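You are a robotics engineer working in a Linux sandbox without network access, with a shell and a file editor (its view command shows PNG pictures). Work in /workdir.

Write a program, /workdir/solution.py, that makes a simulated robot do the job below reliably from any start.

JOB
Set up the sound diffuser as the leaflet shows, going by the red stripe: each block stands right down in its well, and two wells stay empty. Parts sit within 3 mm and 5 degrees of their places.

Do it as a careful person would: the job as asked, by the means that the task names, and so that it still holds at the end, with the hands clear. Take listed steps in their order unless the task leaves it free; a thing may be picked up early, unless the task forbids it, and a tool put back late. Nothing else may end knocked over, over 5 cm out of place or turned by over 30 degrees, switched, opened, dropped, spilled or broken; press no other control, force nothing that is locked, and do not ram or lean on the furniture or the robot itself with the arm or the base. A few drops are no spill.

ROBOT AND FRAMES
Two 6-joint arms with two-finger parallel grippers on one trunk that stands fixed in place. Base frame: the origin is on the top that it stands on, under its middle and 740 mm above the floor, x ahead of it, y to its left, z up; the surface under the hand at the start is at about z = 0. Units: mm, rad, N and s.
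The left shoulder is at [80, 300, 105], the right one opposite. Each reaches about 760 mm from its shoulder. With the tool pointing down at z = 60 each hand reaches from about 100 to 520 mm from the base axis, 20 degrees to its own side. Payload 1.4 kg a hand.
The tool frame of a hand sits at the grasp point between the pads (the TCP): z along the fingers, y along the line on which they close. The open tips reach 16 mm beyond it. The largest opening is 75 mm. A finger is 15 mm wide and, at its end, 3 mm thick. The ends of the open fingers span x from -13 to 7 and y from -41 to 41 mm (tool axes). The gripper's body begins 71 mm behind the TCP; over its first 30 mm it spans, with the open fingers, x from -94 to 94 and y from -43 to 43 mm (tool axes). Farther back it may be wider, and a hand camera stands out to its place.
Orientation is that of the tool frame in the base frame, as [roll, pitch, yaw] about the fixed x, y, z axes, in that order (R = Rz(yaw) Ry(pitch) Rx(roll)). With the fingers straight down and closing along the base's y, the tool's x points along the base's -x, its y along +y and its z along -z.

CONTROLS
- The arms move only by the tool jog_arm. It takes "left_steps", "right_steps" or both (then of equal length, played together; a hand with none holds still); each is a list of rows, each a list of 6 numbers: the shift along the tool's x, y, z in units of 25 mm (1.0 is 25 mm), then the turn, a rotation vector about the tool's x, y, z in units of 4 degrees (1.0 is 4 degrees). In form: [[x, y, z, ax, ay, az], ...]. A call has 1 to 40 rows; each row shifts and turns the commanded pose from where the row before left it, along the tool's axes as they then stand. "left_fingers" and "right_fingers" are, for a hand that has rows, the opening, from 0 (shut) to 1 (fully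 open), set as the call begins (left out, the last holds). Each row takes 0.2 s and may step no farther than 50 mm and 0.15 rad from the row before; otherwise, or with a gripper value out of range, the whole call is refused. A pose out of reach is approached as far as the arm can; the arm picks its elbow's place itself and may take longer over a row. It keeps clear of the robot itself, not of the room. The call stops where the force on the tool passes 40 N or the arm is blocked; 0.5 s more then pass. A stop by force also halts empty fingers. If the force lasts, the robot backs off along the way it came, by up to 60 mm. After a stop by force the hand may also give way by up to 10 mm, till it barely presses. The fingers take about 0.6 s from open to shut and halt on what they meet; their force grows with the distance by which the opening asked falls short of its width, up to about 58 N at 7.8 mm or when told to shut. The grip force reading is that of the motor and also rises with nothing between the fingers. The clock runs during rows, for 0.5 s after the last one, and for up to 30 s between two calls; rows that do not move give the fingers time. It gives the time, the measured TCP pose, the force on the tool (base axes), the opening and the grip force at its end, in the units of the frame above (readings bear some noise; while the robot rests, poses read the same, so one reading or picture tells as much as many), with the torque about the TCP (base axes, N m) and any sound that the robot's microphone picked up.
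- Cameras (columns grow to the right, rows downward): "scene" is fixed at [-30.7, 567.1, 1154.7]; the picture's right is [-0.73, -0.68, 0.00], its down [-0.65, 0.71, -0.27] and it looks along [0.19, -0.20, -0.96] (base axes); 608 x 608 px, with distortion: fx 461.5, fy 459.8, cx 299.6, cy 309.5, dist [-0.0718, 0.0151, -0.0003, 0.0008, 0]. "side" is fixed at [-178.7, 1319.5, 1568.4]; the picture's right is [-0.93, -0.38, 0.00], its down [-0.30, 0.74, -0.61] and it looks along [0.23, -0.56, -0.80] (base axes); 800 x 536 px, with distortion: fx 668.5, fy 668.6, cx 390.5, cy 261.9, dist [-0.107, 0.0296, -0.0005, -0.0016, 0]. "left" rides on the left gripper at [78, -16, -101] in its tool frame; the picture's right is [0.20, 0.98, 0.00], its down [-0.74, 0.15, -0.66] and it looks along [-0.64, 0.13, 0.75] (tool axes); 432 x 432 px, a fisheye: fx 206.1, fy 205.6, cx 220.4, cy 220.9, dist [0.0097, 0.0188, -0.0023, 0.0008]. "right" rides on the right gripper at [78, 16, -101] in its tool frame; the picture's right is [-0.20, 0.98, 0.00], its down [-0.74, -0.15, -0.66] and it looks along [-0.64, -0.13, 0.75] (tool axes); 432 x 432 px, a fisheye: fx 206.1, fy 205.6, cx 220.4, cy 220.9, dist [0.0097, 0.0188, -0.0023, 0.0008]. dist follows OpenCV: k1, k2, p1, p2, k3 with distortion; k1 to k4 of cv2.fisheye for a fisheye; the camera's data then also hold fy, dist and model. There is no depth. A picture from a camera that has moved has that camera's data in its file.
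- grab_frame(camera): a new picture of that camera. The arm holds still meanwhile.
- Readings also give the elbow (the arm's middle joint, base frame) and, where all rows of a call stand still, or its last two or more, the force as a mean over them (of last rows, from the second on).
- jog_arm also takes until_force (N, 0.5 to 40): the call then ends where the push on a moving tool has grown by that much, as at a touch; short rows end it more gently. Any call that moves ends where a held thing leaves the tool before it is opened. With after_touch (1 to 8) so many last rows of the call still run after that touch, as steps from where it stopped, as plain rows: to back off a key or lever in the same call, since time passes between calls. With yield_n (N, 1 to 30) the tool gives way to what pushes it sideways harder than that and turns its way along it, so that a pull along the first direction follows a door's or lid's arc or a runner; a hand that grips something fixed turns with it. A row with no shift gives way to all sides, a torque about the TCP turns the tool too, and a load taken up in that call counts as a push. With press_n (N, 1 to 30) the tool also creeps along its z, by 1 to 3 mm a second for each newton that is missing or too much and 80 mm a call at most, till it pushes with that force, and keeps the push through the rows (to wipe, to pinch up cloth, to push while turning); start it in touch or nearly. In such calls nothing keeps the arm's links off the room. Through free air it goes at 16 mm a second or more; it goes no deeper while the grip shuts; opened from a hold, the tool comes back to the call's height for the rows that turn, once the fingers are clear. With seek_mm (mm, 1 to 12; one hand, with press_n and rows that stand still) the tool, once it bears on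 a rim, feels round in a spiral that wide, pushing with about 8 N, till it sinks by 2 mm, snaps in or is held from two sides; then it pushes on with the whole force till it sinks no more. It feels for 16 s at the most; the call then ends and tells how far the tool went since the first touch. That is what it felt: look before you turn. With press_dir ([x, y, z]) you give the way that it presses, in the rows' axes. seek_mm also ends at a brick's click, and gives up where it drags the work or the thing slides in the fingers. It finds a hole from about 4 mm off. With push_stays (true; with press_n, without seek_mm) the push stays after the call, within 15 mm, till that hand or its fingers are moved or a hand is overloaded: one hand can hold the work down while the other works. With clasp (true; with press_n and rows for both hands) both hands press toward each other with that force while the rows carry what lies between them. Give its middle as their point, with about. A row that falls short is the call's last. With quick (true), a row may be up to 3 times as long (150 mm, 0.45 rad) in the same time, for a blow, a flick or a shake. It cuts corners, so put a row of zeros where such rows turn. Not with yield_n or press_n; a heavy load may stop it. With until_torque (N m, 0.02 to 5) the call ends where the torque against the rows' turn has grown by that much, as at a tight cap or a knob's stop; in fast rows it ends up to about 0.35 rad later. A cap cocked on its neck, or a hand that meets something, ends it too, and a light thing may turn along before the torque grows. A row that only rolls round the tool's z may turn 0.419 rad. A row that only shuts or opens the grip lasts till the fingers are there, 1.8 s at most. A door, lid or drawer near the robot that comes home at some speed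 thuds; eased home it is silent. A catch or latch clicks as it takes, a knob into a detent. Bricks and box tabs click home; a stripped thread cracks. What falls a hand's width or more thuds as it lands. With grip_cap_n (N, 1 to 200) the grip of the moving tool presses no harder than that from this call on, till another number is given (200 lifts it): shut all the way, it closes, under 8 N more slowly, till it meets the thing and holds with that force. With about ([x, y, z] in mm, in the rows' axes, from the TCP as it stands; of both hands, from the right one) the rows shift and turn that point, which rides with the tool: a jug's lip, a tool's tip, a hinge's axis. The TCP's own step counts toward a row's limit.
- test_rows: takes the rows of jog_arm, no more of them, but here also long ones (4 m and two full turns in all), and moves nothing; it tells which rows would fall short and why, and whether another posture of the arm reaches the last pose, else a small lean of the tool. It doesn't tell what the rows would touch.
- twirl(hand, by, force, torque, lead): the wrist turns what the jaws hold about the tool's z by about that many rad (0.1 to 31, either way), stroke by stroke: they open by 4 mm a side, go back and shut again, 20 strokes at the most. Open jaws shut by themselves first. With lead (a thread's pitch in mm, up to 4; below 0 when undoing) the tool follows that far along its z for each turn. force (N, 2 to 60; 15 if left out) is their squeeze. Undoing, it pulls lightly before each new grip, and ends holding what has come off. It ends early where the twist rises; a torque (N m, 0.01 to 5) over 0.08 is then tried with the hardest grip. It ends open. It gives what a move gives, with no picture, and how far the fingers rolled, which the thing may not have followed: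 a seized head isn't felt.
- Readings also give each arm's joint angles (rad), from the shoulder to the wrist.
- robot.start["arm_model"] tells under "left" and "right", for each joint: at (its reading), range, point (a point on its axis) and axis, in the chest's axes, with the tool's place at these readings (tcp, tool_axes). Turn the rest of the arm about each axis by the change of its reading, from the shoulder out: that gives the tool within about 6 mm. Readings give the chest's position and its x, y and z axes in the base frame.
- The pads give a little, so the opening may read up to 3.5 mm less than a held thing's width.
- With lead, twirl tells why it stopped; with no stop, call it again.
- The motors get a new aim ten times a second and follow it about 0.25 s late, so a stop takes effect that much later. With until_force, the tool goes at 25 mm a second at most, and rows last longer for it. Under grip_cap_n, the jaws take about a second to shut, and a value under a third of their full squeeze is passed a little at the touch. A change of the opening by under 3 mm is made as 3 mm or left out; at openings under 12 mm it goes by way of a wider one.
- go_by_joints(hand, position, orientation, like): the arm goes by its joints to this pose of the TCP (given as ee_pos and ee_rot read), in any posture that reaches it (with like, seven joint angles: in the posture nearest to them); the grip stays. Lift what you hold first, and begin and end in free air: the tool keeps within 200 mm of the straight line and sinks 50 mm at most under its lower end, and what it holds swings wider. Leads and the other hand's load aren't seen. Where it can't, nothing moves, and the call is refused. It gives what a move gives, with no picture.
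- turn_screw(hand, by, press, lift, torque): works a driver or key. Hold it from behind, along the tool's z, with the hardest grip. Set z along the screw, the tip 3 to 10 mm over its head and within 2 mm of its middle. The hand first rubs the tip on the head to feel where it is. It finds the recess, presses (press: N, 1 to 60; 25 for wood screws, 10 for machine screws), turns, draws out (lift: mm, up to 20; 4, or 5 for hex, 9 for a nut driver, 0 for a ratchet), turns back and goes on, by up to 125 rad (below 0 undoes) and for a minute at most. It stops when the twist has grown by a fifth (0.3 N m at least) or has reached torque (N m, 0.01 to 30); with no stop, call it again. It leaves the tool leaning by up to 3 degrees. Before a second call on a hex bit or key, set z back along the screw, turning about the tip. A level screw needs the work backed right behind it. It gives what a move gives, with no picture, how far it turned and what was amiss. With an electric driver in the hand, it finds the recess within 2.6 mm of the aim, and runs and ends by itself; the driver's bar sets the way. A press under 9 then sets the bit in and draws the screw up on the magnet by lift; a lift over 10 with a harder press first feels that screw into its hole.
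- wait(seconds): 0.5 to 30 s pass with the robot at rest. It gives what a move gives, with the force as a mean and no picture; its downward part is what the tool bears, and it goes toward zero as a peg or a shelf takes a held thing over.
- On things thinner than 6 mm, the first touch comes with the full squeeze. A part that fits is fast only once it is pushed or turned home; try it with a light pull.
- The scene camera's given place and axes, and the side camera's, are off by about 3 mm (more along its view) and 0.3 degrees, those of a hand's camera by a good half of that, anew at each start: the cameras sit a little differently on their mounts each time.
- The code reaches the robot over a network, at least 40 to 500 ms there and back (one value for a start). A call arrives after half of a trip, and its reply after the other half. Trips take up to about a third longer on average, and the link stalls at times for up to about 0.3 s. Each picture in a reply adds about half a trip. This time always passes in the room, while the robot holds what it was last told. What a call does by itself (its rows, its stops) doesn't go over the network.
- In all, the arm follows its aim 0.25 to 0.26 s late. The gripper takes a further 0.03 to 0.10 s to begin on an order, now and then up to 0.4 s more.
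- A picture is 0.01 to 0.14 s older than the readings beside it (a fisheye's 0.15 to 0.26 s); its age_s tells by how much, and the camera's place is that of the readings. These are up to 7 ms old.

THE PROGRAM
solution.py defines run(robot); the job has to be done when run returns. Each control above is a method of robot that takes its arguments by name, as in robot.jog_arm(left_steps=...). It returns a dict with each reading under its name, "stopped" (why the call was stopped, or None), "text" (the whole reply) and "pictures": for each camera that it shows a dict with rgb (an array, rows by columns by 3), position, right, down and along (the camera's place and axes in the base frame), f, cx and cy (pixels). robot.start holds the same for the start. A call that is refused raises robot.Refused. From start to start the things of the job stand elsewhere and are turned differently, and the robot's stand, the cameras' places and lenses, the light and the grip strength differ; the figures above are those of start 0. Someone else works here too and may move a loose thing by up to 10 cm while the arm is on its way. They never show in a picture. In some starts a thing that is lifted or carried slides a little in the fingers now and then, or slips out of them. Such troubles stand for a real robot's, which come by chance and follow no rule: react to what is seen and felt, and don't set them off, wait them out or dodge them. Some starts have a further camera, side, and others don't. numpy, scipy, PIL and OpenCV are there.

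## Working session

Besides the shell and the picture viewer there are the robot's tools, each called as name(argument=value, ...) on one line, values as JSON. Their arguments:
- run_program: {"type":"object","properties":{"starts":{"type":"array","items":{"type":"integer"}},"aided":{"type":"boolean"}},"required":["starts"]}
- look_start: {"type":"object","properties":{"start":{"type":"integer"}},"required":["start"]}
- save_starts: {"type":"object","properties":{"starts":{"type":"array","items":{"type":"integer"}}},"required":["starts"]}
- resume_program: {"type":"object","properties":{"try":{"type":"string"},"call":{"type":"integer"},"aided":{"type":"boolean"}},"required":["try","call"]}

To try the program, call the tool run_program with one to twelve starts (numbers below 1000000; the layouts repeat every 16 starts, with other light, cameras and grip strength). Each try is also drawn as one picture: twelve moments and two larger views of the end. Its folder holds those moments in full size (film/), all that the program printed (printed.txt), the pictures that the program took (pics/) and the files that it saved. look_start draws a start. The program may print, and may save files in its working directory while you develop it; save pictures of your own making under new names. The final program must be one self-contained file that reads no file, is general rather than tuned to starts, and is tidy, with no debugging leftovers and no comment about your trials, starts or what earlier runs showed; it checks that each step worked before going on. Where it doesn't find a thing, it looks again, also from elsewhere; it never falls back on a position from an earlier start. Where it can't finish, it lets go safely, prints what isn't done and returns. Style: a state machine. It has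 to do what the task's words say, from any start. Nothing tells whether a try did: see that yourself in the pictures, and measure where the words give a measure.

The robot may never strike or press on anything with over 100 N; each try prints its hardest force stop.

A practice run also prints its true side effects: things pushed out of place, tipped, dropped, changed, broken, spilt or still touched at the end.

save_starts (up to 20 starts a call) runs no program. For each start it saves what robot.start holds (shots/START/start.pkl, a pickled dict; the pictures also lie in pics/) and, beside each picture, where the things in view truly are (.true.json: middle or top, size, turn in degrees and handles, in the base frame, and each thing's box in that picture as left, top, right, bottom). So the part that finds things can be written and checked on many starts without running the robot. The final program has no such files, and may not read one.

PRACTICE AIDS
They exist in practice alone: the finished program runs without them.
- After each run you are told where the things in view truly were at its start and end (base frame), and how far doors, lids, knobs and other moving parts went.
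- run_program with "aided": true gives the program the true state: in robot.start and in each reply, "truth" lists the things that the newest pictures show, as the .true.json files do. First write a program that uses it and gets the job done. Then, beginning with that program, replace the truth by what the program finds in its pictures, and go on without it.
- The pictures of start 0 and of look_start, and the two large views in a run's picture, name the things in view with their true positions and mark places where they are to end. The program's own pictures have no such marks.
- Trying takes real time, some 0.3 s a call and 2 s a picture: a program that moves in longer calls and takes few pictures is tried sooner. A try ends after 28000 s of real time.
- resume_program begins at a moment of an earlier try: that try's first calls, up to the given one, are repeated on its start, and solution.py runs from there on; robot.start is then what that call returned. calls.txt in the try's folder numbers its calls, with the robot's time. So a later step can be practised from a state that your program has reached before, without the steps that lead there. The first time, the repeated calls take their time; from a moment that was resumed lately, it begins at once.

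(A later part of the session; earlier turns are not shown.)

```bash
cd /workdir && ls && wc -l src/*.py dev/*.py && cat dev/build.sh && cat src/p0_head.py src/p1_view.py
```

```text
__pycache__
dev
pics
runs
shots
solution.py
src
start0
v
   210 src/p0_head.py
   381 src/p1_view.py
   268 src/p2_find.py
    97 src/p3_kin.py
   154 src/p4_arm.py
   147 src/p5_plan.py
    87 src/p6_world.py
   326 src/p7_job.py
    38 dev/base0.py
    17 dev/cam0.py
    20 dev/e1.py
    10 dev/e2.py
    29 dev/e3.py
    11 dev/e4.py
    57 dev/hooks.py
    18 dev/jobhooks.py
    58 dev/lib.py
    16 dev/mont.py
    12 dev/see.py
    16 dev/sum.py
     9 dev/t1.py
    16 dev/t10.py
    25 dev/t11.py
    15 dev/t12.py
    12 dev/t13.py
     6 dev/t14.py
    13 dev/t15.py
    12 dev/t16.py
    12 dev/t17.py
    17 dev/t18.py
    26 dev/t19.py
    16 dev/t2.py
     9 dev/t20.py
    31 dev/t3.py
    21 dev/t4.py
     9 dev/t5.py
    14 dev/t6.py
    18 dev/t7.py
    11 dev/t8.py
     8 dev/t9.py
  2272 total
#!/bin/bash
# build.sh [clean]
cd /workdir
cat src/p*.py > solution.py
if [ "$1" != clean ]; then sed '/#JOBHOOKS/r dev/jobhooks.py' dev/hooks.py >> solution.py; fi
python3 -m py_compile solution.py && wc -l solution.py
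"""Sets up the sound diffuser as its leaflet shows.

The left hand reads the plan from the leaflet, calibrates its own joints on the
frame's grid and then sets the blocks in the leaflet's order, short ones first.
Every grasp and every insertion is guided and checked by fitting box models of
the things to the pictures. The job itself is the state machine at the end.

Units: mm, rad, N. Poses are 4 x 4 matrices in the base frame.
"""
import collections
import functools
import itertools

import cv2
import numpy as np
from scipy import ndimage
from scipy.optimize import linear_sum_assignment
from scipy.spatial.transform import Rotation

DEG = np.pi / 180

# The kit. The frame's x axis points away from its red stripe, its y axis to the left.
SIDE = 36.0
LENGTH = {"white": 45.0, "orange": 70.0, "teal": 95.0, "brown": 120.0}
ORDER = sorted(LENGTH, key=LENGTH.get)
ROWS, COLS, EMPTY_WELLS, TRAYS = 4, 5, 2, 2
PITCH, WALL = 41.2, 3.7
PLATE_Z, FLOOR_Z, RIM_Z = 24.0, 25.0, 39.0
FRAME_HALF = (105.0, 125.0)
STRIPE_X, STRIPE_HALF = -96.0, (6.6, 104.0)
TRAY_HALF, TRAY_FLOOR_Z, TRAY_RIM_Z = (64.0, 163.0), 5.0, 13.0
PANEL_HALF = (51.0, 61.0)  # the leaflet's view from above, in the frame's axes
SHEET_MIDDLE, SHEET_HALF = (86.0, 128.0), (149.0, 210.0)  # the sheet, from that panel's middle
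WORK_AREA = ((-150.0, 700.0), (-450.0, 950.0))

# Each material in neutral light (RGB): facing up, facing sideways, and how much its hue varies.
PAINT = {
    "table": ((150, 157, 138), (105, 110, 93), 0.04),
    "wood": ((150, 127, 90), (85, 67, 42), 0.045),
    "slate": ((76, 74, 72), (45, 44, 43), 0.05),
    "red": ((170, 60, 55), (110, 36, 32), 0.18),
    "white": ((222, 221, 219), (138, 130, 115), 0.045),
    "orange": ((208, 144, 80), (120, 68, 29), 0.08),
    "teal": ((80, 152, 151), (41, 79, 71), 0.14),
    "brown": ((116, 88, 72), (61, 43, 31), 0.045),
}
MATERIALS = list(PAINT)


# ---------------------------------------------------------------- geometry

def turn(vector):
    return Rotation.from_rotvec(vector).as_matrix()


def turn_of(matrix):
    return Rotation.from_matrix(matrix).as_rotvec()


def pose(position=(0, 0, 0), axes=None):
    out = np.eye(4)
    out[:3, 3] = position
    if axes is not None:
        out[:3, :3] = axes
    return out


def level_pose(x, y, z, yaw):
    return pose((x, y, z), turn((0, 0, yaw)))


def inverse(T):
    return pose(-T[:3, :3].T @ T[:3, 3], T[:3, :3].T)


def apply(T, points):
    return np.asarray(points, float) @ T[:3, :3].T + T[:3, 3]


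def shifted(T, offset):
    return pose(T[:3, 3] + offset, T[:3, :3])


def nudged(T, twist):
    """T shifted by twist[:3] and turned about its own origin by twist[3:] (base axes)."""
    return pose(T[:3, 3] + twist[:3], turn(twist[3:]) @ T[:3, :3])


def twist_between(A, B):
    return np.r_[B[:3, 3] - A[:3, 3], turn_of(B[:3, :3] @ A[:3, :3].T)]


def yaw_of(T):
    return np.arctan2(T[1, 0], T[0, 0])


def tilt_of(T):
    return np.arccos(min(1.0, abs(T[2, 2])))


def wrap(angle, period=2 * np.pi):
    return (angle + period / 2) % period - period / 2


def norm(vectors):
    return np.linalg.norm(vectors, axis=-1)


def spread(across, up, tilt, yaw):
    """Covariance of a twist, from its deviations in mm and degrees."""
    return np.diag(np.square([across, across, up, tilt * DEG, tilt * DEG, yaw * DEG]))


CORNERS = np.array(list(itertools.product((-1.0, 1.0), repeat=3)))
QUARTER_TURNS = np.array([pose(axes=turn((0, 0, k * np.pi / 2))) for k in range(4)])
SYMMETRIES = np.vstack([QUARTER_TURNS, pose(axes=turn((np.pi, 0, 0))) @ QUARTER_TURNS])


class Body:
    """A rigid thing made of boxes, each given as (pose in the thing, half size, material)."""

    def __init__(self, kind, place, parts, bulk=None):
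        self.kind, self.pose, self.parts = kind, place, parts
        self.bulk = bulk or parts  # fewer boxes that fill the same room
        self.trust = 0.0

    @property
    def centre(self):
        return self.pose[:3, 3]

    def at(self, place):
        return Body(self.kind, place, self.parts, self.bulk)

    def boxes(self):
        return [(self.pose @ local, half, material) for local, half, material in self.parts]

    def corners(self):
        return np.vstack([apply(T, CORNERS * half) for T, half, _ in self.boxes()])

    def offset(self, other):
        """How far the corners lie from those of the same thing in another pose, at most."""
        return norm(self.corners()[:, None] - other.corners()).min(1).max()

    def distance(self, points):
        """How far points lie outside the thing; below zero inside it."""
        nearest = np.inf
        for local, half, _ in self.bulk:
            beyond = np.abs(apply(inverse(self.pose @ local), points)) - half
            nearest = np.minimum(nearest, norm(np.maximum(beyond, 0))
                                 + np.minimum(beyond.max(-1), 0))
        return nearest

    def skin(self, spacing=9.0):
        """Points all over the thing's first box, in its own axes."""
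        return box_skin(-self.parts[0][1], self.parts[0][1], spacing)


def box_skin(low, high, spacing):
    ticks = [np.linspace(a, b, int(np.ceil((b - a) / spacing)) + 1) for a, b in zip(low, high)]
    grid = np.stack(np.meshgrid(*ticks), -1).reshape(-1, 3)
    return grid[((grid == low) | (grid == high)).any(1)]


def slab(x, y, half_x, half_y, low, high, material):
    return pose((x, y, (low + high) / 2)), np.array([half_x, half_y, (high - low) / 2]), material


def make_block(kind, place):
    half = LENGTH[kind] / 2
    return Body(kind, place, [slab(0, 0, SIDE / 2, SIDE / 2, -half, half, kind)])


def foot_of(block):
    return apply(block.pose, (0, 0, -LENGTH[block.kind] / 2))


def make_frame(place):
    parts = [slab(0, 0, *FRAME_HALF, 0, PLATE_Z, "slate"),
             slab(STRIPE_X, 0, *STRIPE_HALF, PLATE_Z, PLATE_Z + 0.4, "red")]
    eaves = RIM_Z - WALL / 2
    walls = [level_pose((i - ROWS / 2) * PITCH, 0, 0, np.pi / 2) for i in range(ROWS + 1)]
    walls += [level_pose(0, (j - COLS / 2) * PITCH, 0, 0) for j in range(COLS + 1)]
    for wall, wells in zip(walls, [COLS] * (ROWS + 1) + [ROWS] * (COLS + 1)):
        half = (wells * PITCH + WALL) / 2
        local, size, _ = slab(0, 0, half, WALL / 2, PLATE_Z, eaves, "wood")
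        ridge = pose((0, 0, eaves), turn((np.pi / 4, 0, 0)))
        parts += [(wall @ local, size, "wood"),
                  (wall @ ridge, np.array([half, WALL / 8 ** 0.5, WALL / 8 ** 0.5]), "wood")]
    grid = slab(0, 0, (ROWS * PITCH + WALL) / 2, (COLS * PITCH + WALL) / 2, 0, RIM_Z, "wood")
    return Body("frame", place, parts, [parts[0], grid])


def make_tray(place):
    x, y = TRAY_HALF
    parts = [slab(0, 0, x, y, 0, TRAY_FLOOR_Z, "wood")]
    for side in (-1, 1):
        parts += [slab(side * (x - 2), 0, 2, y, TRAY_FLOOR_Z, TRAY_RIM_Z, "wood"),
                  slab(0, side * (y - 2), x, 2, TRAY_FLOOR_Z, TRAY_RIM_Z, "wood")]
    return Body("tray", place, parts)


def make_leaflet(panel):
    return Body("leaflet", panel, [slab(*SHEET_MIDDLE, *SHEET_HALF, -4, 0, "white")])


def well_pose(well, z):
    """Pose over a well in the frame. Row 0 lies at the stripe, column 0 at the left."""
    row, col = well
    return pose(((row - (ROWS - 1) / 2) * PITCH, ((COLS - 1) / 2 - col) * PITCH, z))


# ---------------------------------------------------------------- pictures

# One finger as seen from the hand camera (tool frame, y from the pad), and the gripper's body.
FINGER_HULL = np.array([(8, -1, 15), (8, 3, 15), (0, -1, 15), (8, 20, -36), (7, 23, -64),
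                        (8, 0, -66), (-60, 0, -50), (-60, 20, -66)], float)
PALM_HULL = np.array(list(itertools.product((-94.0, 8.0), (-46.0, 46.0), (-150.0, -66.0))))


class View:
    """A picture with its camera."""

    def __init__(self, picture):
        self.rgb = np.asarray(picture["rgb"], np.float32)
        self.focal = np.array([picture["f"], picture.get("fy", picture["f"])], float)
        self.middle = np.array([picture["cx"], picture["cy"]], float)
        self.dist = np.r_[np.asarray(picture.get("dist", ()), float), np.zeros(5)]
        self.fisheye = picture.get("model") == "fisheye"
        axes = np.array([picture["right"], picture["down"], picture["along"]], float).T
        self.pose = pose(picture["position"], Rotation.from_matrix(axes).as_matrix())
        self.light = np.ones(3)
        self.usable = np.ones(self.rgb.shape[:2], np.uint8)
        if self.fisheye:
            self.usable[norm(self.pixels() - self.middle) > 1.13 * self.focal[0]] = 0

    def pixels(self, step=1):
        rows, cols = self.usable.shape
        return np.stack(np.meshgrid(np.arange(0.0, cols, step), np.arange(0.0, rows, step)), -1)

    def _stretch(self, angle):
        k, square = self.dist, angle * angle
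        return 1 + square * (k[0] + square * (k[1] + square * (k[2] + square * k[3])))

    def _distort(self, flat):
        k, a, b = self.dist, flat[..., 0], flat[..., 1]
        square = np.minimum(a * a + b * b, 2.0)
        radial = 1 + square * (k[0] + square * (k[1] + square * k[4]))
        return np.stack([a * radial + 2 * k[2] * a * b + k[3] * (square + 2 * a * a),
                         b * radial + 2 * k[3] * a * b + k[2] * (square + 2 * b * b)], -1)

    def project(self, points):
        local = (np.asarray(points, float) - self.pose[:3, 3]) @ self.pose[:3, :3]
        if self.fisheye:
            off = norm(local[..., :2]) + 1e-9
            angle = np.arctan2(off, local[..., 2])
            flat = local[..., :2] * (angle * self._stretch(angle) / off)[..., None]
        else:
            flat = self._distort(local[..., :2] / np.maximum(local[..., 2:], 1.0))
        return flat * self.focal + self.middle

    def rays(self, pixels):
        seen = (np.asarray(pixels, float) - self.middle) / self.focal
        if self.fisheye:
            angle = radius = norm(seen) + 1e-9
            for _ in range(6):
                angle = radius / self._stretch(np.minimum(angle, 1.5))
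            local = np.concatenate([seen * (np.sin(angle) / radius)[..., None],
                                    np.cos(angle)[..., None]], -1)
        else:
            flat = seen
            for _ in range(6):
                flat = flat + seen - self._distort(flat)
            local = np.concatenate([flat, np.ones_like(flat[..., :1])], -1)
            local /= norm(local)[..., None]
        return local @ self.pose[:3, :3].T

    def on_level(self, pixels, z):
        """Where the rays through these pixels meet the level plane at height z."""
        rays, eye = self.rays(pixels), self.pose[:3, 3]
        return eye + rays * (z - eye[2]) / np.minimum(rays[..., 2:], -1e-3)

    def shows(self, pixels):
        return sample(self.usable, pixels, cv2.INTER_NEAREST) > 0

    def mask_hull(self, points, margin):
        """Marks the picture as unusable where the convex hull of these points covers it."""
        share = np.linspace(0, 1, 5)[:, None]
        cover = np.zeros_like(self.usable)
        for a, b, c in itertools.combinations(points, 3):
            outline = np.vstack([p + share * (q - p) for p, q in ((a, b), (b, c), (c, a))])
            cv2.fillPoly(cover, [np.rint(self.project(outline)).astype(np.int32)], 1)
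        self.usable[cv2.dilate(cover, np.ones((2 * margin + 1,) * 2, np.uint8)) > 0] = 0

    def mask_balls(self, balls):
        for ball in balls:
            radius = ball[3] * self.focal[0] / norm(ball[:3] - self.pose[:3, 3])
            column, row = np.clip(self.project(ball[:3]), -9999, 9999)
            cv2.circle(self.usable, (int(column), int(row)), int(radius + 2), 0, -1)

    def mask_gripper(self, tool, opening):
        self.mask_hull(apply(tool, PALM_HULL), 2)
        for side in (-1, 1):
            self.mask_hull(apply(tool, (FINGER_HULL + (0, opening / 2, 0)) * (1, side, 1)), 2)

    def measure_light(self, bodies):
        """Takes brightness and colour cast from the bare table."""
        scene, pixels = Scene(bodies), self.pixels(4)
        ground = self.on_level(pixels, 0)
        bare = (scene.owner[scene.render(self, 4)] == -1) & self.shows(pixels)
        bare &= (np.abs(ground[..., :2] - np.mean(WORK_AREA, 1)) < (250, 450)).all(-1)
        seen = self.rgb[::4, ::4][bare]
        if len(seen) > 100:
            hue = np.log((seen[:, ::2] + 8) / (seen[:, 1:2] + 8))
            off = norm(hue - np.median(hue, 0))
            self.light = np.median(seen[off <= np.median(off)], 0) / PAINT["table"][0]

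    def chances(self):
        """How well each material, facing up or sideways, explains each pixel (rows, cols, m, 2)."""
        def traits(rgb):
            logs = np.log(rgb + 3)
            return np.stack([logs[..., 0] - logs[..., 1], logs[..., 2] - logs[..., 1],
                             np.log(rgb.mean(-1) + 3)], -1)

        seen = traits(cv2.GaussianBlur(self.rgb, (0, 0), 0.7))
        out = np.zeros(seen.shape[:2] + (len(PAINT), 2), np.float32)
        for m, (top, side, hue) in enumerate(PAINT.values()):
            for k, (rgb, width, shade) in enumerate([(top, (hue, 1.3 * hue, 0.12), 0.2),
                                                     (side, (1.3 * hue, 1.9 * hue, 0.2), 0.32)]):
                for step in (-2, -1, 0, 1, 2):
                    lit = np.minimum(rgb * self.light * np.exp(shade * step), 255)
                    off = (seen - np.float32(traits(lit))) / np.float32(width)
                    out[..., m, k] += (np.exp(-0.5 * np.einsum("rcn,rcn->rc", off, off))
                                       * np.float32(0.5 * np.exp(-0.7 * step ** 2) / np.prod(width)))
        return out * (self.usable / (out.sum(3).max(2) + 0.5))[..., None, None]

    def chance_of(self, material):
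        return self.chances[:, :, MATERIALS.index(material)].sum(2)

    def mask_room(self):
        """Leaves only the table and what stands on it."""
        bare = ndimage.binary_opening(self.chance_of("table") > 0.5, iterations=2)
        labels = ndimage.label(ndimage.binary_dilation(bare, iterations=4))[0]
        top = np.argwhere(labels == np.bincount(labels[bare], minlength=1).argmax())[:, ::-1]
        self.usable &= cv2.fillConvexPoly(np.zeros_like(self.usable),
                                          cv2.convexHull(top.astype(np.int32)), 1)
        self.chances *= self.usable[..., None, None]


def sample(image, pixels, how=cv2.INTER_LINEAR):
    flat = np.asarray(pixels, np.float32).reshape(-1, 2)
    padded = np.zeros((len(flat) // 1000 + 1, 1000, 2), np.float32)
    padded.reshape(-1, 2)[:len(flat)] = np.clip(flat, -9, 9999)
    values = cv2.remap(image, padded, None, how).reshape(-1, *image.shape[2:])[:len(flat)]
    return values.reshape(np.shape(pixels)[:-1] + image.shape[2:])


class Scene:
    """The faces of some bodies, for ray casting. The last two are the table and the unknown."""

    def __init__(self, bodies):
        self.boxes = [box for body in bodies for box in body.boxes()]
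        owners = [i for i, body in enumerate(bodies) for _ in body.parts]
        materials = [MATERIALS.index(material) for _, _, material in self.boxes]
        self.owner = np.r_[np.repeat(owners, 6), -1, -2].astype(int)
        self.material = np.r_[np.repeat(materials, 6), 0, 0].astype(int)
        self.normal = np.vstack([np.vstack([T[:3, :3].T, -T[:3, :3].T]) for T, _, _ in self.boxes]
                                + [[(0, 0, 1), (0, 0, 1)]])

    def cast(self, eye, rays):
        """The face that each ray meets first, and how far off."""
        flat = rays.reshape(-1, 3).astype(np.float32)
        depth = eye[2] / np.maximum(-flat[:, 2], 1e-3) + 20
        face = len(self.owner) - 1 - (flat[:, 2] < -0.25)
        for k, (T, half, _) in enumerate(self.boxes):
            towards = apply(T, CORNERS * half) - eye
            towards /= norm(towards)[:, None]
            axis = towards.mean(0) / norm(towards.mean(0))
            near = np.flatnonzero(flat @ axis.astype(np.float32) >= (towards @ axis).min() - 1e-5)
            local = T[:3, :3].T.astype(np.float32) @ flat[near].T
            slope = 1 / np.where(np.abs(local) < 1e-7, 1e-7, local)
            middle = (T[:3, :3].T @ (T[:3, 3] - eye)).astype(np.float32)[:, None] * slope
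            width = half.astype(np.float32)[:, None] * np.abs(slope)
            entries = middle - width
            entry = entries.max(0)
            hit = np.flatnonzero((entry < (middle + width).min(0)) & (entry > 0)
                                 & (entry < depth[near] - 0.01))
            which = entries[:, hit].argmax(0)
            depth[near[hit]] = entry[hit]
            face[near[hit]] = 6 * k + which + 3 * (local[which, hit] > 0)
        return face.reshape(rays.shape[:-1]), depth.reshape(rays.shape[:-1])

    def render(self, view, step):
        return self.cast(view.pose[:3, 3], view.rays(view.pixels(step)))[0]

    def colours(self, view, learn):
        """The colour of every face: as painted or, with learn, as the picture shows it."""
        upward = np.clip(1.3 * self.normal[:, 2:], 0, 1)
        paint = np.array([looks[:2] for looks in PAINT.values()])[self.material]
        colours = (upward * paint[:, 0] + (1 - upward) * paint[:, 1]) * view.light
        if learn:
            faces = self.render(view, 2)
            inner = ndimage.minimum_filter(faces, 3) == ndimage.maximum_filter(faces, 3)
            inner &= view.usable[::2, ::2] > 0
            faces, seen = faces[inner], view.rgb[::2, ::2][inner]
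            for face in np.flatnonzero(np.bincount(faces, minlength=1) >= 5):
                colours[face] = np.median(seen[faces == face], 0)
        return np.minimum(colours, 255).astype(np.float32)


# ---------------------------------------------------------------- fitting models to edges

PROFILE_STEP = 0.5
PROFILE_HALF = 7


def box_edges(T, half, eye):
    """The edges of a box that face the eye; of a thin rod or a low wall only the telling ones."""
    local_eye = apply(inverse(T), eye)
    for axis in range(3):
        a, b = (axis + 1) % 3, (axis + 2) % 3
        if half[axis] < 5:
            continue
        for sign_a, sign_b in itertools.product((-1, 1), repeat=2):
            if sign_a * local_eye[a] < half[a] and sign_b * local_eye[b] < half[b]:
                continue
            middle = T[:3, a] * sign_a * half[a] + T[:3, b] * sign_b * half[b]
            if max(half[a], half[b]) < 2 and middle[2] < 1:
                continue
            if half.min() < 2 and half[2] > 2 and middle[2] > 1:
                continue
            if half[2] < 1 and middle[2] < 0:
                continue
            yield T[:3, 3] + middle + np.outer((-1, 1), T[:3, axis] * half[axis])


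class Edges:
    """Points on the visible edges of bodies.

    For each, match holds how well the picture fits the expected profile across the edge when
    that is shifted by each of shifts (pixels).
    """

    def __init__(self, view, bodies, others=(), reach=6, learn=True, spacing=5.0):
        scene, eye = Scene(list(bodies) + list(others)), view.pose[:3, 3]
        points, along, owner = self._candidates(view, bodies, spacing)
        pixel = view.project(points)
        tangent = view.project(points + along) - pixel
        normal = tangent[:, ::-1] * (1, -1) / (norm(tangent)[:, None] + 1e-9)
        distance = norm(points - eye)
        keep = scene.cast(eye, (points - eye) / distance[:, None])[1] > distance - 0.6
        for side in (-1, 0, 1):
            keep &= view.shows(pixel + normal * side * PROFILE_HALF * PROFILE_STEP)
        self.points, self.owner = points[keep], owner[keep]
        self.pixel, self.normal = pixel[keep], normal[keep]
        self.gradient = np.stack([((view.project(self.points + step) - self.pixel)
                                   * self.normal).sum(1) for step in np.eye(3)], 1)
        steps = int(reach / PROFILE_STEP)
        self.shifts = np.arange(-steps, steps + 1) * PROFILE_STEP
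        self.match = np.zeros((len(self.points), len(self.shifts)))
        self.contrast = np.zeros(len(self.points))
        if len(self.points):
            self._correlate(view, scene, learn, steps)

    @staticmethod
    def _candidates(view, bodies, spacing):
        eye = view.pose[:3, 3]
        points, along, owner = [np.zeros((0, 3))], [np.zeros((0, 3))], []
        for index, body in enumerate(bodies):
            for T, half, _ in body.boxes():
                for start, end in box_edges(T, half, eye):
                    length = norm(np.diff(view.project([start, end]), axis=0))[0]
                    count = int(min(length, 400) / spacing)
                    share = (np.arange(count)[:, None] + 0.75) / (count + 0.5)
                    points.append(start + share * (end - start))
                    along.append(np.tile((end - start) / norm(end - start), (count, 1)))
                    owner += [index] * count
        return np.vstack(points), np.vstack(along), np.array(owner, int)

    def _across(self, offsets):
        return self.pixel[:, None] + self.normal[:, None] * offsets[None, :, None]

    def _correlate(self, view, scene, learn, steps):
        fine = np.arange(-2 * PROFILE_HALF - 4, 2 * PROFILE_HALF + 4) + 0.5
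        faces = scene.cast(view.pose[:3, 3], view.rays(self._across(fine * PROFILE_STEP / 2)))[0]
        model = ndimage.gaussian_filter1d(scene.colours(view, learn)[faces], 3.2, 1, mode="nearest")
        model = (model[:, 3:-3:2] + model[:, 4:-2:2]) / 2
        model -= model.mean(1, keepdims=True)
        size = model.shape[1]
        pixels = self._across(np.arange(-steps - PROFILE_HALF, steps + PROFILE_HALF + 1)
                              * PROFILE_STEP)
        slide = np.lib.stride_tricks.sliding_window_view
        seen = slide(sample(view.rgb, pixels), size, 1)
        seen = seen - seen.mean(3, keepdims=True)
        model_power = np.square(model).sum((1, 2))[:, None]
        floor = np.maximum(0.015 * model_power, 3 * size * 1.5)
        seen_power = np.square(seen).sum((2, 3)) + floor
        match = np.einsum("nscl,nlc->ns", seen, model) / np.sqrt(seen_power * model_power + 1e-6)
        self.contrast = np.sqrt(model_power[:, 0] / (3 * size))
        self.match = match * slide(view.shows(pixels), size, 1).all(2)
        self.match[self.contrast < 2] = 0

    def jacobian(self, origin):
        """Shift of each point across its edge for a twist about origin."""
        return np.hstack([self.gradient, np.cross(self.points - origin, self.gradient)])

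    def support(self, shifts, slack):
        """Summed match for each row of candidate shifts, each allowed to be off by slack."""
        score = np.clip((self.match - 0.6) / 0.35, 0, 1) ** 2
        score = ndimage.maximum_filter1d(score, 2 * int(slack / PROFILE_STEP) + 1, 1)
        score = np.pad(score, ((0, 0), (1, 1)))
        index = np.rint((shifts - self.shifts[0]) / PROFILE_STEP).astype(int) + 1
        return score[np.arange(len(score)), np.clip(index, 0, score.shape[1] - 1)].sum(-1)

    def nearest(self, expected, width):
        """The best matching shift near the expected one, with a weight from 0 to 1."""
        left, middle, right = self.match[:, :-2], self.match[:, 1:-1], self.match[:, 2:]
        shifts = self.shifts[1:-1]
        merit = middle - 0.05 * np.square((shifts - expected[:, None]) / width)
        merit[(middle < left) | (middle <= right) | (middle < 0.6)] = -np.inf
        at = np.arange(len(merit)), merit.argmax(1)
        bend = np.minimum(left[at] - 2 * middle[at] + right[at], -1e-6)
        found = shifts[at[1]] + PROFILE_STEP * np.clip((left[at] - right[at]) / (2 * bend), -1, 1)
        weight = np.clip((middle[at] - 0.6) / 0.3, 0, 1) * np.isfinite(merit[at])
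        return found, weight * np.clip(1 - np.square((found - expected) / (2.5 * width)), 0, 1) ** 2


class Fit:
    """Moves bodies and the camera, within their spreads, till the edges lie on the picture's.

    loose pairs each body to be matched with the covariance of its pose (None if it is known);
    others only hide things. Afterwards share and count tell how much of each body's edges
    was found.
    """

    EDGE_NOISE = 0.9

    def __init__(self, view, loose, others=(), camera=None, reaches=(6, 3), search=0):
        self.view, self.others = view, others
        self.bodies = [body for body, _ in loose]
        self.free = [(thing, thing.pose, cov) for thing, cov in [(view, camera)] + list(loose)
                     if cov is not None]
        for number, reach in enumerate(reaches):
            self._improve(reach, search if number == 0 else 0)

    def _improve(self, reach, search):
        edges = Edges(self.view, self.bodies, self.others, reach, learn=reach <= 6,
                      spacing=5.0 if self.view.fisheye else 2.5)
        size = 6 * len(self.free)
        J, prior, moved = np.zeros((len(edges.points), size)), np.zeros((size, size)), np.zeros(size)
        for k, (thing, start, cov) in enumerate(self.free):
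            part = slice(6 * k, 6 * k + 6)
            sign = -1 if thing is self.view else (edges.owner == self.bodies.index(thing))[:, None]
            J[:, part] = sign * edges.jacobian(thing.pose[:3, 3])
            prior[part, part] = np.linalg.inv(cov)
            moved[part] = twist_between(start, thing.pose)
        step = np.zeros(size)
        if search:
            step[:6] = self._search(edges, J[:, :6], self.free[0][2], search)
        for width in np.geomspace(2.0 if search else reach / 2, 0.7, 8):
            found, weight = edges.nearest(J @ step, width)
            weighted = J.T * weight / max(self.EDGE_NOISE, width) ** 2
            step = np.linalg.solve(weighted @ J + prior, weighted @ found - prior @ moved)
        for k, (thing, _, _) in enumerate(self.free):
            thing.pose = nudged(thing.pose, step[6 * k:6 * k + 6])
        self.edges, self.error = edges, found - J @ step
        self.good = (weight > 0.2) & (np.abs(self.error) < 1.0)

    @staticmethod
    def _search(edges, J, cov, tries):
        """The twist with the most support, by rounds of ever narrower random guesses."""
        random, root = np.random.default_rng(0), np.linalg.cholesky(cov)
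        best = np.zeros((1, 6))
        for scale, slack, kept in ((1.2, 2.0, 40), (0.4, 1.5, 20), (0.15, 1.0, 10), (0.06, 0.5, 1)):
            guesses = best[random.integers(len(best), size=tries)]
            guesses = np.vstack([best, guesses + scale * random.standard_normal((tries, 6))])
            merit = edges.support(guesses @ (J @ root).T, slack) - 0.3 * np.square(guesses).sum(1)
            best = guesses[np.argsort(-merit)[:kept]]
        return root @ best[0]

    def _of(self, body):
        return (self.edges.owner == self.bodies.index(body)) & (self.edges.contrast >= 3)

    def count(self, body):
        return int(self.good[self._of(body)].sum())

    def share(self, body):
        return self.count(body) / max(1, self._of(body).sum())

    def merit(self, body, enough=15):
        return self.share(body) * min(1.0, self.count(body) / enough)
```

```bash
cd /workdir && cat src/p2_find.py
```

```text
# ---------------------------------------------------------------- finding things

MAP_CELL = 3.0
MAP_X, MAP_Y = np.meshgrid(*(np.arange(*span, MAP_CELL) for span in WORK_AREA), indexing="ij")


def find_rectangles(view, z, layers, yaws, least, apart):
    """Level poses at height z where a pattern of rectangles fits, the best first.

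    layers lists (picture of chances, [(x, half x, half y, weight), ...]).
    """
    pixels = view.project(np.stack([MAP_X, MAP_Y, np.full_like(MAP_X, z)], -1))
    maps = [sample(image.astype(np.float32), pixels) for image, _ in layers]
    size = max(np.hypot(abs(x) + a, b) for _, pattern in layers for x, a, b, _ in pattern)
    ticks = np.arange(-int(size / MAP_CELL), int(size / MAP_CELL) + 1) * MAP_CELL
    offsets = np.add.outer(ticks, 1j * ticks)
    scores = np.zeros((len(yaws),) + MAP_X.shape, np.float32)
    for score, yaw in zip(scores, yaws):
        local = offsets * np.exp(-1j * yaw)
        for plan, (_, pattern) in zip(maps, layers):
            kernel = np.zeros(local.shape, np.float32)
            for x, half_x, half_y, weight in pattern:
                inside = (np.abs(local.real - x) <= half_x) & (np.abs(local.imag) <= half_y)
                kernel += weight * inside / inside.sum()
            score += cv2.filter2D(plan, -1, kernel, borderType=cv2.BORDER_CONSTANT)
    best, found = scores.max(0), []
    while best.max() > least and len(found) < 14:
        at = np.unravel_index(best.argmax(), best.shape)
        found.append(level_pose(MAP_X[at], MAP_Y[at], z, yaws[scores[:, at[0], at[1]].argmax()]))
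        best[np.hypot(MAP_X - MAP_X[at], MAP_Y - MAP_Y[at]) < apart] = -1
    return found


def find_frame(view, seated, others):
    """The frame, by its red stripe and its grid. seated lists its blocks in its own axes."""
    def matched(place, reach):
        filled = Body("frame", place, make_frame(place).parts + [b.boxes()[0] for b in seated])
        fit = Fit(view, [(filled, spread(6, 0.01, 0.01, 2))], others, reaches=(reach, 3, 3),
                  search=500)
        return fit.merit(filled, 150), filled.pose

    layers = [(view.chance_of("red"), [(STRIPE_X, *STRIPE_HALF, 1.0)]),
              (view.chance_of("slate") - view.chance_of("table"), [(0, *FRAME_HALF, 0.8)])]
    guesses = find_rectangles(view, PLATE_Z, layers, np.arange(0, 360, 3) * DEG, 0.25, 25)[:7]
    share, place = max((matched(shifted(guess, (0, 0, -PLATE_Z)), 20 if view.fisheye else 8)
                        for guess in guesses), key=lambda match: match[0], default=(0, None))
    while share > 0.5:
        rival = max((matched(place @ quarter @ pose((PITCH, 0, 0)) @ quarter.T, 3)
                     for quarter in QUARTER_TURNS), key=lambda match: match[0])
        if rival[0] < share + 0.02:
            return make_frame(place) if rival[0] < share - 0.07 else None
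        share, place = rival
    return None


def find_trays(view, frame):
    """The wooden trays, as patches of their size with bare table round them."""
    x, y = TRAY_HALF
    layers = [(view.chance_of("wood") - view.chance_of("slate"), [(0, x, y, 2.0)]),
              (view.chance_of("table"), [(0, x, y, -4.5), (0, x + 15, y + 15, 4.0)])]
    places = find_rectangles(view, TRAY_RIM_Z, layers, np.arange(0, 180, 2) * DEG, 0.8, 200)
    return [make_tray(shifted(place, (0, 0, -TRAY_RIM_Z))) for place in places
            if frame.distance(place[:3, 3]) > x / 2][:TRAYS]


def support_height(point, bodies):
    """The height of the tray or table under a point."""
    over = [body for body in bodies if body.kind == "tray"
            and body.distance(np.r_[point[:2], 2.0]) < 0]
    return TRAY_FLOOR_Z if over else 0.0


def at_rest(block, bodies):
    """The pose in which a block rests flat on the tray or table, if it is that close to it."""
    up = max(np.vstack([block.pose[:3, :3].T, -block.pose[:3, :3].T]), key=lambda axis: axis[2])
    level = block.at(nudged(block.pose, np.r_[0, 0, 0, np.cross(up, (0, 0, 1))]))
    drop = level.corners()[:, 2].min() - support_height(block.centre, bodies)
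    flat = up[2] > np.cos(3 * DEG) and abs(drop) < 7
    return shifted(level.pose, (0, 0, -drop)) if flat else block.pose


def colour_evidence(view, block, others):
    """How well the block's colour fills its outline and stops there, and how much of it shows."""
    corners = view.project(block.corners())
    border = 0.25 * np.ptp(corners, axis=0)
    low = np.clip(corners.min(0) - border, -100, 900)
    high = np.clip(corners.max(0) + border, -100, 900)
    pixels = np.stack(np.meshgrid(*(np.linspace(a, b, 44) for a, b in zip(low, high))), -1)
    eye, rays, usable = view.pose[:3, 3], view.rays(pixels), view.shows(pixels)
    own, behind = Scene([block]), Scene(others)
    (face, depth), (other_face, other_depth) = own.cast(eye, rays), behind.cast(eye, rays)
    covered = own.owner[face] == 0
    seen = covered & (depth < other_depth) & usable
    if seen.sum() < 10:
        return 0.0, 0.0
    column, row = np.rint(np.clip(pixels, 0, np.array(view.usable.shape[::-1]) - 1)).astype(int).T
    chances = view.chances[row.T, column.T]
    top, side = np.moveaxis(chances[:, :, MATERIALS.index(block.kind)], -1, 0)
    backdrop = np.take_along_axis(chances.sum(3), behind.material[other_face][..., None], 2)[..., 0]
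    fill = np.where(own.normal[face, 2] > 0.6, top + 0.6 * side, side + 0.7 * top)[seen].mean()
    around = ndimage.binary_dilation(covered, iterations=6) & usable
    around &= ~ndimage.binary_dilation(covered, iterations=2)
    spill = np.maximum(top + side - backdrop, 0)[around].sum()
    return float(fill - spill / max(1, around.sum())), seen.sum() / covered.sum()


def overlap(block, others):
    skin = apply(block.pose, np.vstack([block.skin(), np.zeros(3)]))
    return max([0.0] + [-body.distance(skin).min() for body in others
                        if body.kind != "tray" and norm(body.centre - block.centre) < 450])


LYING = pose(axes=turn((0, np.pi / 2, 0)))


def block_guesses(view, kind, known, lying):
    top, side = np.moveaxis(view.chances[:, :, MATERIALS.index(kind)], -1, 0)
    scene = Scene([body for body in known if body.kind in (kind, "leaflet")])
    taken = (scene.owner[scene.render(view, 2)] >= 0).astype(np.uint8)
    tops = (top + 0.25 * side) * (cv2.resize(taken, top.shape[::-1]) == 0)
    length, height = (LENGTH[kind], SIDE) if lying else (SIDE, LENGTH[kind])
    pattern = [(0, length / 2, SIDE / 2, 1.4), (0, length / 2 + 9, SIDE / 2 + 9, -1.0)]
    yaws = np.arange(0, 180 if lying else 90, 15) * DEG
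    for face in find_rectangles(view, height + 3, [(tops, pattern)], yaws, 0.25, 25):
        centre = face[:3, 3] + (0, 0, support_height(face[:3, 3], known) - 3 - height / 2)
        yield make_block(kind, pose(centre, face[:3, :3]) @ (LYING if lying else np.eye(4)))


def match_block(view, block, others, doubt):
    """Fits a block to the view; returns how far that can be trusted, zero if it isn't there."""
    fit = Fit(view, [(block, doubt)], others, reaches=(16 if view.fisheye else 6.5, 3, 2),
              search=400)
    colour, showing = colour_evidence(view, block, others)
    trust = colour + fit.merit(block)
    return trust if min(colour, showing + 0.1, fit.share(block)) > 0.35 and trust > 1.1 else 0.0


def gripped(place):
    """The nearest pose (tool frame) that a block can have between the shut fingers."""
    return pose(place[:3, 3] * (1, 0, 1), turn((0, np.arctan2(place[0, 2], place[2, 2]), 0)))


def match_load(view, held, tool, others, slides):
    """The held block (tool frame) as the view has it, trying each of these amounts of slide.

    A wider slide is believed only if it fits clearly better.
    """
    axes, best = np.kron(np.eye(2), tool[:3, :3]), None
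    for slide in slides:
        load, reach = held.at(tool @ gripped(held.pose)), 2 + 3 * slide
        doubt = np.diag(np.square([slide, 0.6, slide, 0.3 * DEG, 1.3 * slide * DEG, 0.5 * DEG]))
        fit = Fit(view, [(load, axes @ doubt @ axes.T)], others, reaches=(reach, 3, 2),
                  search=int(60 * reach))
        trust = fit.merit(load) + colour_evidence(view, load, others)[0]
        if best is None or trust > best.trust + 0.1:
            best = held.at(inverse(tool) @ load.pose)
            best.trust = trust
    return best


def find_blocks(view, known, kinds, lying=False):
    """Blocks of these kinds beside the known things, on the table or a tray."""
    guesses = [guess for kind in kinds for guess in block_guesses(view, kind, known, lying)
               if overlap(guess, known) < 12]
    likely, found = [], []
    for guess in guesses:
        if overlap(guess, likely) < 6 and colour_evidence(view, guess, known)[0] > 0.3:
            likely.append(guess)
    for block in guesses:
        others = known + [other for other in likely
                          if other is not block and overlap(block, [other]) == 0]
        if colour_evidence(view, block, others)[0] > 0.15:
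            block.trust = match_block(view, block, others, spread(3.5, 1.5, 0.3, 12))
    for block in sorted(guesses, key=lambda guess: -guess.trust):
        if block.trust and overlap(block, known + found) < 6:
            found.append(block)
    return found


# ---------------------------------------------------------------- reading the leaflet

PANEL_CORNERS = np.array([(1, 1), (1, -1), (-1, -1), (-1, 1)], np.float32)


def quadrilateral(points):
    """The corners, clockwise in the picture, of an outline that has four straight sides."""
    hull = cv2.convexHull(points.astype(np.float32))
    rough = cv2.approxPolyDP(hull, 0.04 * cv2.arcLength(hull, True), True)[:, 0]
    if len(rough) != 4:
        return None
    lines, on_side = [], np.zeros(len(points), bool)
    for a, b in zip(rough, np.roll(rough, -1, 0)):
        local = (points - a) @ (1, 1j) / ((b - a) @ (1, 1j))
        near = (np.abs(local.imag) < 0.08) & (np.abs(local.real - 0.5) < 0.4)
        if near.sum() < 8:
            return None
        dx, dy, x, y = cv2.fitLine(points[near].astype(np.float32), cv2.DIST_HUBER, 0, 0.01,
                                   0.01)[:, 0]
        lines.append(np.array([dy, -dx, dx * y - dy * x], float))
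        on_side |= np.abs(points @ lines[-1][:2] + lines[-1][2]) < 2
    corners = np.cross(np.roll(lines, 1, 0), lines)
    return (corners[:, :2] / corners[:, 2:]).astype(np.float32) if on_side.mean() > 0.8 else None


def dark_panels(view):
    """Poses in which the leaflet's view from above could be a dark patch of this picture."""
    grey = cv2.GaussianBlur(view.rgb.min(2), (0, 0), 0.6)
    paper = cv2.morphologyEx(grey, cv2.MORPH_CLOSE, np.ones((61, 61), np.uint8))
    lens = np.diag([view.focal[0], view.focal[0], 1.0])
    model = np.column_stack([PANEL_CORNERS * PANEL_HALF, np.zeros(4)])
    for level in (0.6, 0.72):
        dark = ndimage.binary_fill_holes(grey < level * paper).astype(np.uint8)
        dark = cv2.morphologyEx(dark, cv2.MORPH_OPEN, np.ones((7, 7), np.uint8))
        for outline in cv2.findContours(dark * view.usable, cv2.RETR_LIST,
                                        cv2.CHAIN_APPROX_NONE)[0]:
            if not 700 < cv2.contourArea(outline) < 30000:
                continue
            rays = view.rays(outline[:, 0])
            axes = Rotation.align_vectors([rays.mean(0), view.pose[:3, 0]], [(0, 0, 1), (1, 0, 0)],
                                          weights=[1000, 1])[0].as_matrix()
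            local = rays @ axes
            corners = quadrilateral(view.focal[0] * local[:, :2] / np.maximum(local[:, 2:], 0.1))
            for shift in range(0 if corners is None else 4):
                _, turns, places, misfits = cv2.solvePnPGeneric(
                    model, np.roll(corners, shift, 0), lens, None, flags=cv2.SOLVEPNP_IPPE)
                for vector, place, misfit in zip(turns, places, misfits):
                    if misfit < 1.0:
                        yield pose(view.pose[:3, 3], axes) @ pose(place[:, 0], turn(vector[:, 0]))


def panel_patch(view, panel, x, y, half_x, half_y):
    """The colours in a patch of the leaflet's view from above, given in the frame's measures."""
    patch = np.array(list(itertools.product(x + half_x * np.linspace(-1, 1, 5),
                                            y + half_y * np.linspace(-1, 1, 5), [0.0])))
    pixels = view.project(apply(panel, patch * PANEL_HALF[1] / FRAME_HALF[1]))
    return np.where(view.shows(pixels)[:, None], sample(view.rgb, pixels), np.nan)


def printed_kind(colour):
    """Which block a printed colour (as a share of the paper's) stands for; None for no block."""
    red, green, blue = colour
    if red < 0.8 * green:
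        return "teal"
    if blue > 0.55:
        return "white"
    if red > 0.5 and red > 1.6 * blue:
        return "orange"
    return "brown" if red > 1.17 * blue else None


def read_leaflet(view):
    """The plan {well: kind} and the leaflet, if the picture shows all of the view from above."""
    wells = list(itertools.product(range(ROWS), range(COLS)))
    for panel in dark_panels(view):
        leaflet = make_leaflet(panel)
        if abs(panel[2, 1]) > 0.1 or panel[2, 2] < 0.1 or abs(leaflet.corners()[:, 2].min()) > 25:
            continue
        paper = np.median(panel_patch(view, panel, 0, -FRAME_HALF[1] - 16, 70, 4), 0) + 1
        red, green, blue = np.median(panel_patch(view, panel, STRIPE_X, 0, 2, 70), 0) / paper
        cells = np.array([panel_patch(view, panel, *well_pose(well, 0)[:2, 3], 8, 8)
                          for well in wells]) / paper
        if red > 1.35 * max(green, blue) and cells.std(1).mean(1).max() < 0.07:
            plan = {well: printed_kind(colour) for well, colour in zip(wells, np.median(cells, 1))}
            plan = {well: kind for well, kind in plan.items() if kind}
            if len(plan) == len(wells) - EMPTY_WELLS:
                return plan, leaflet
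    return None, None
```

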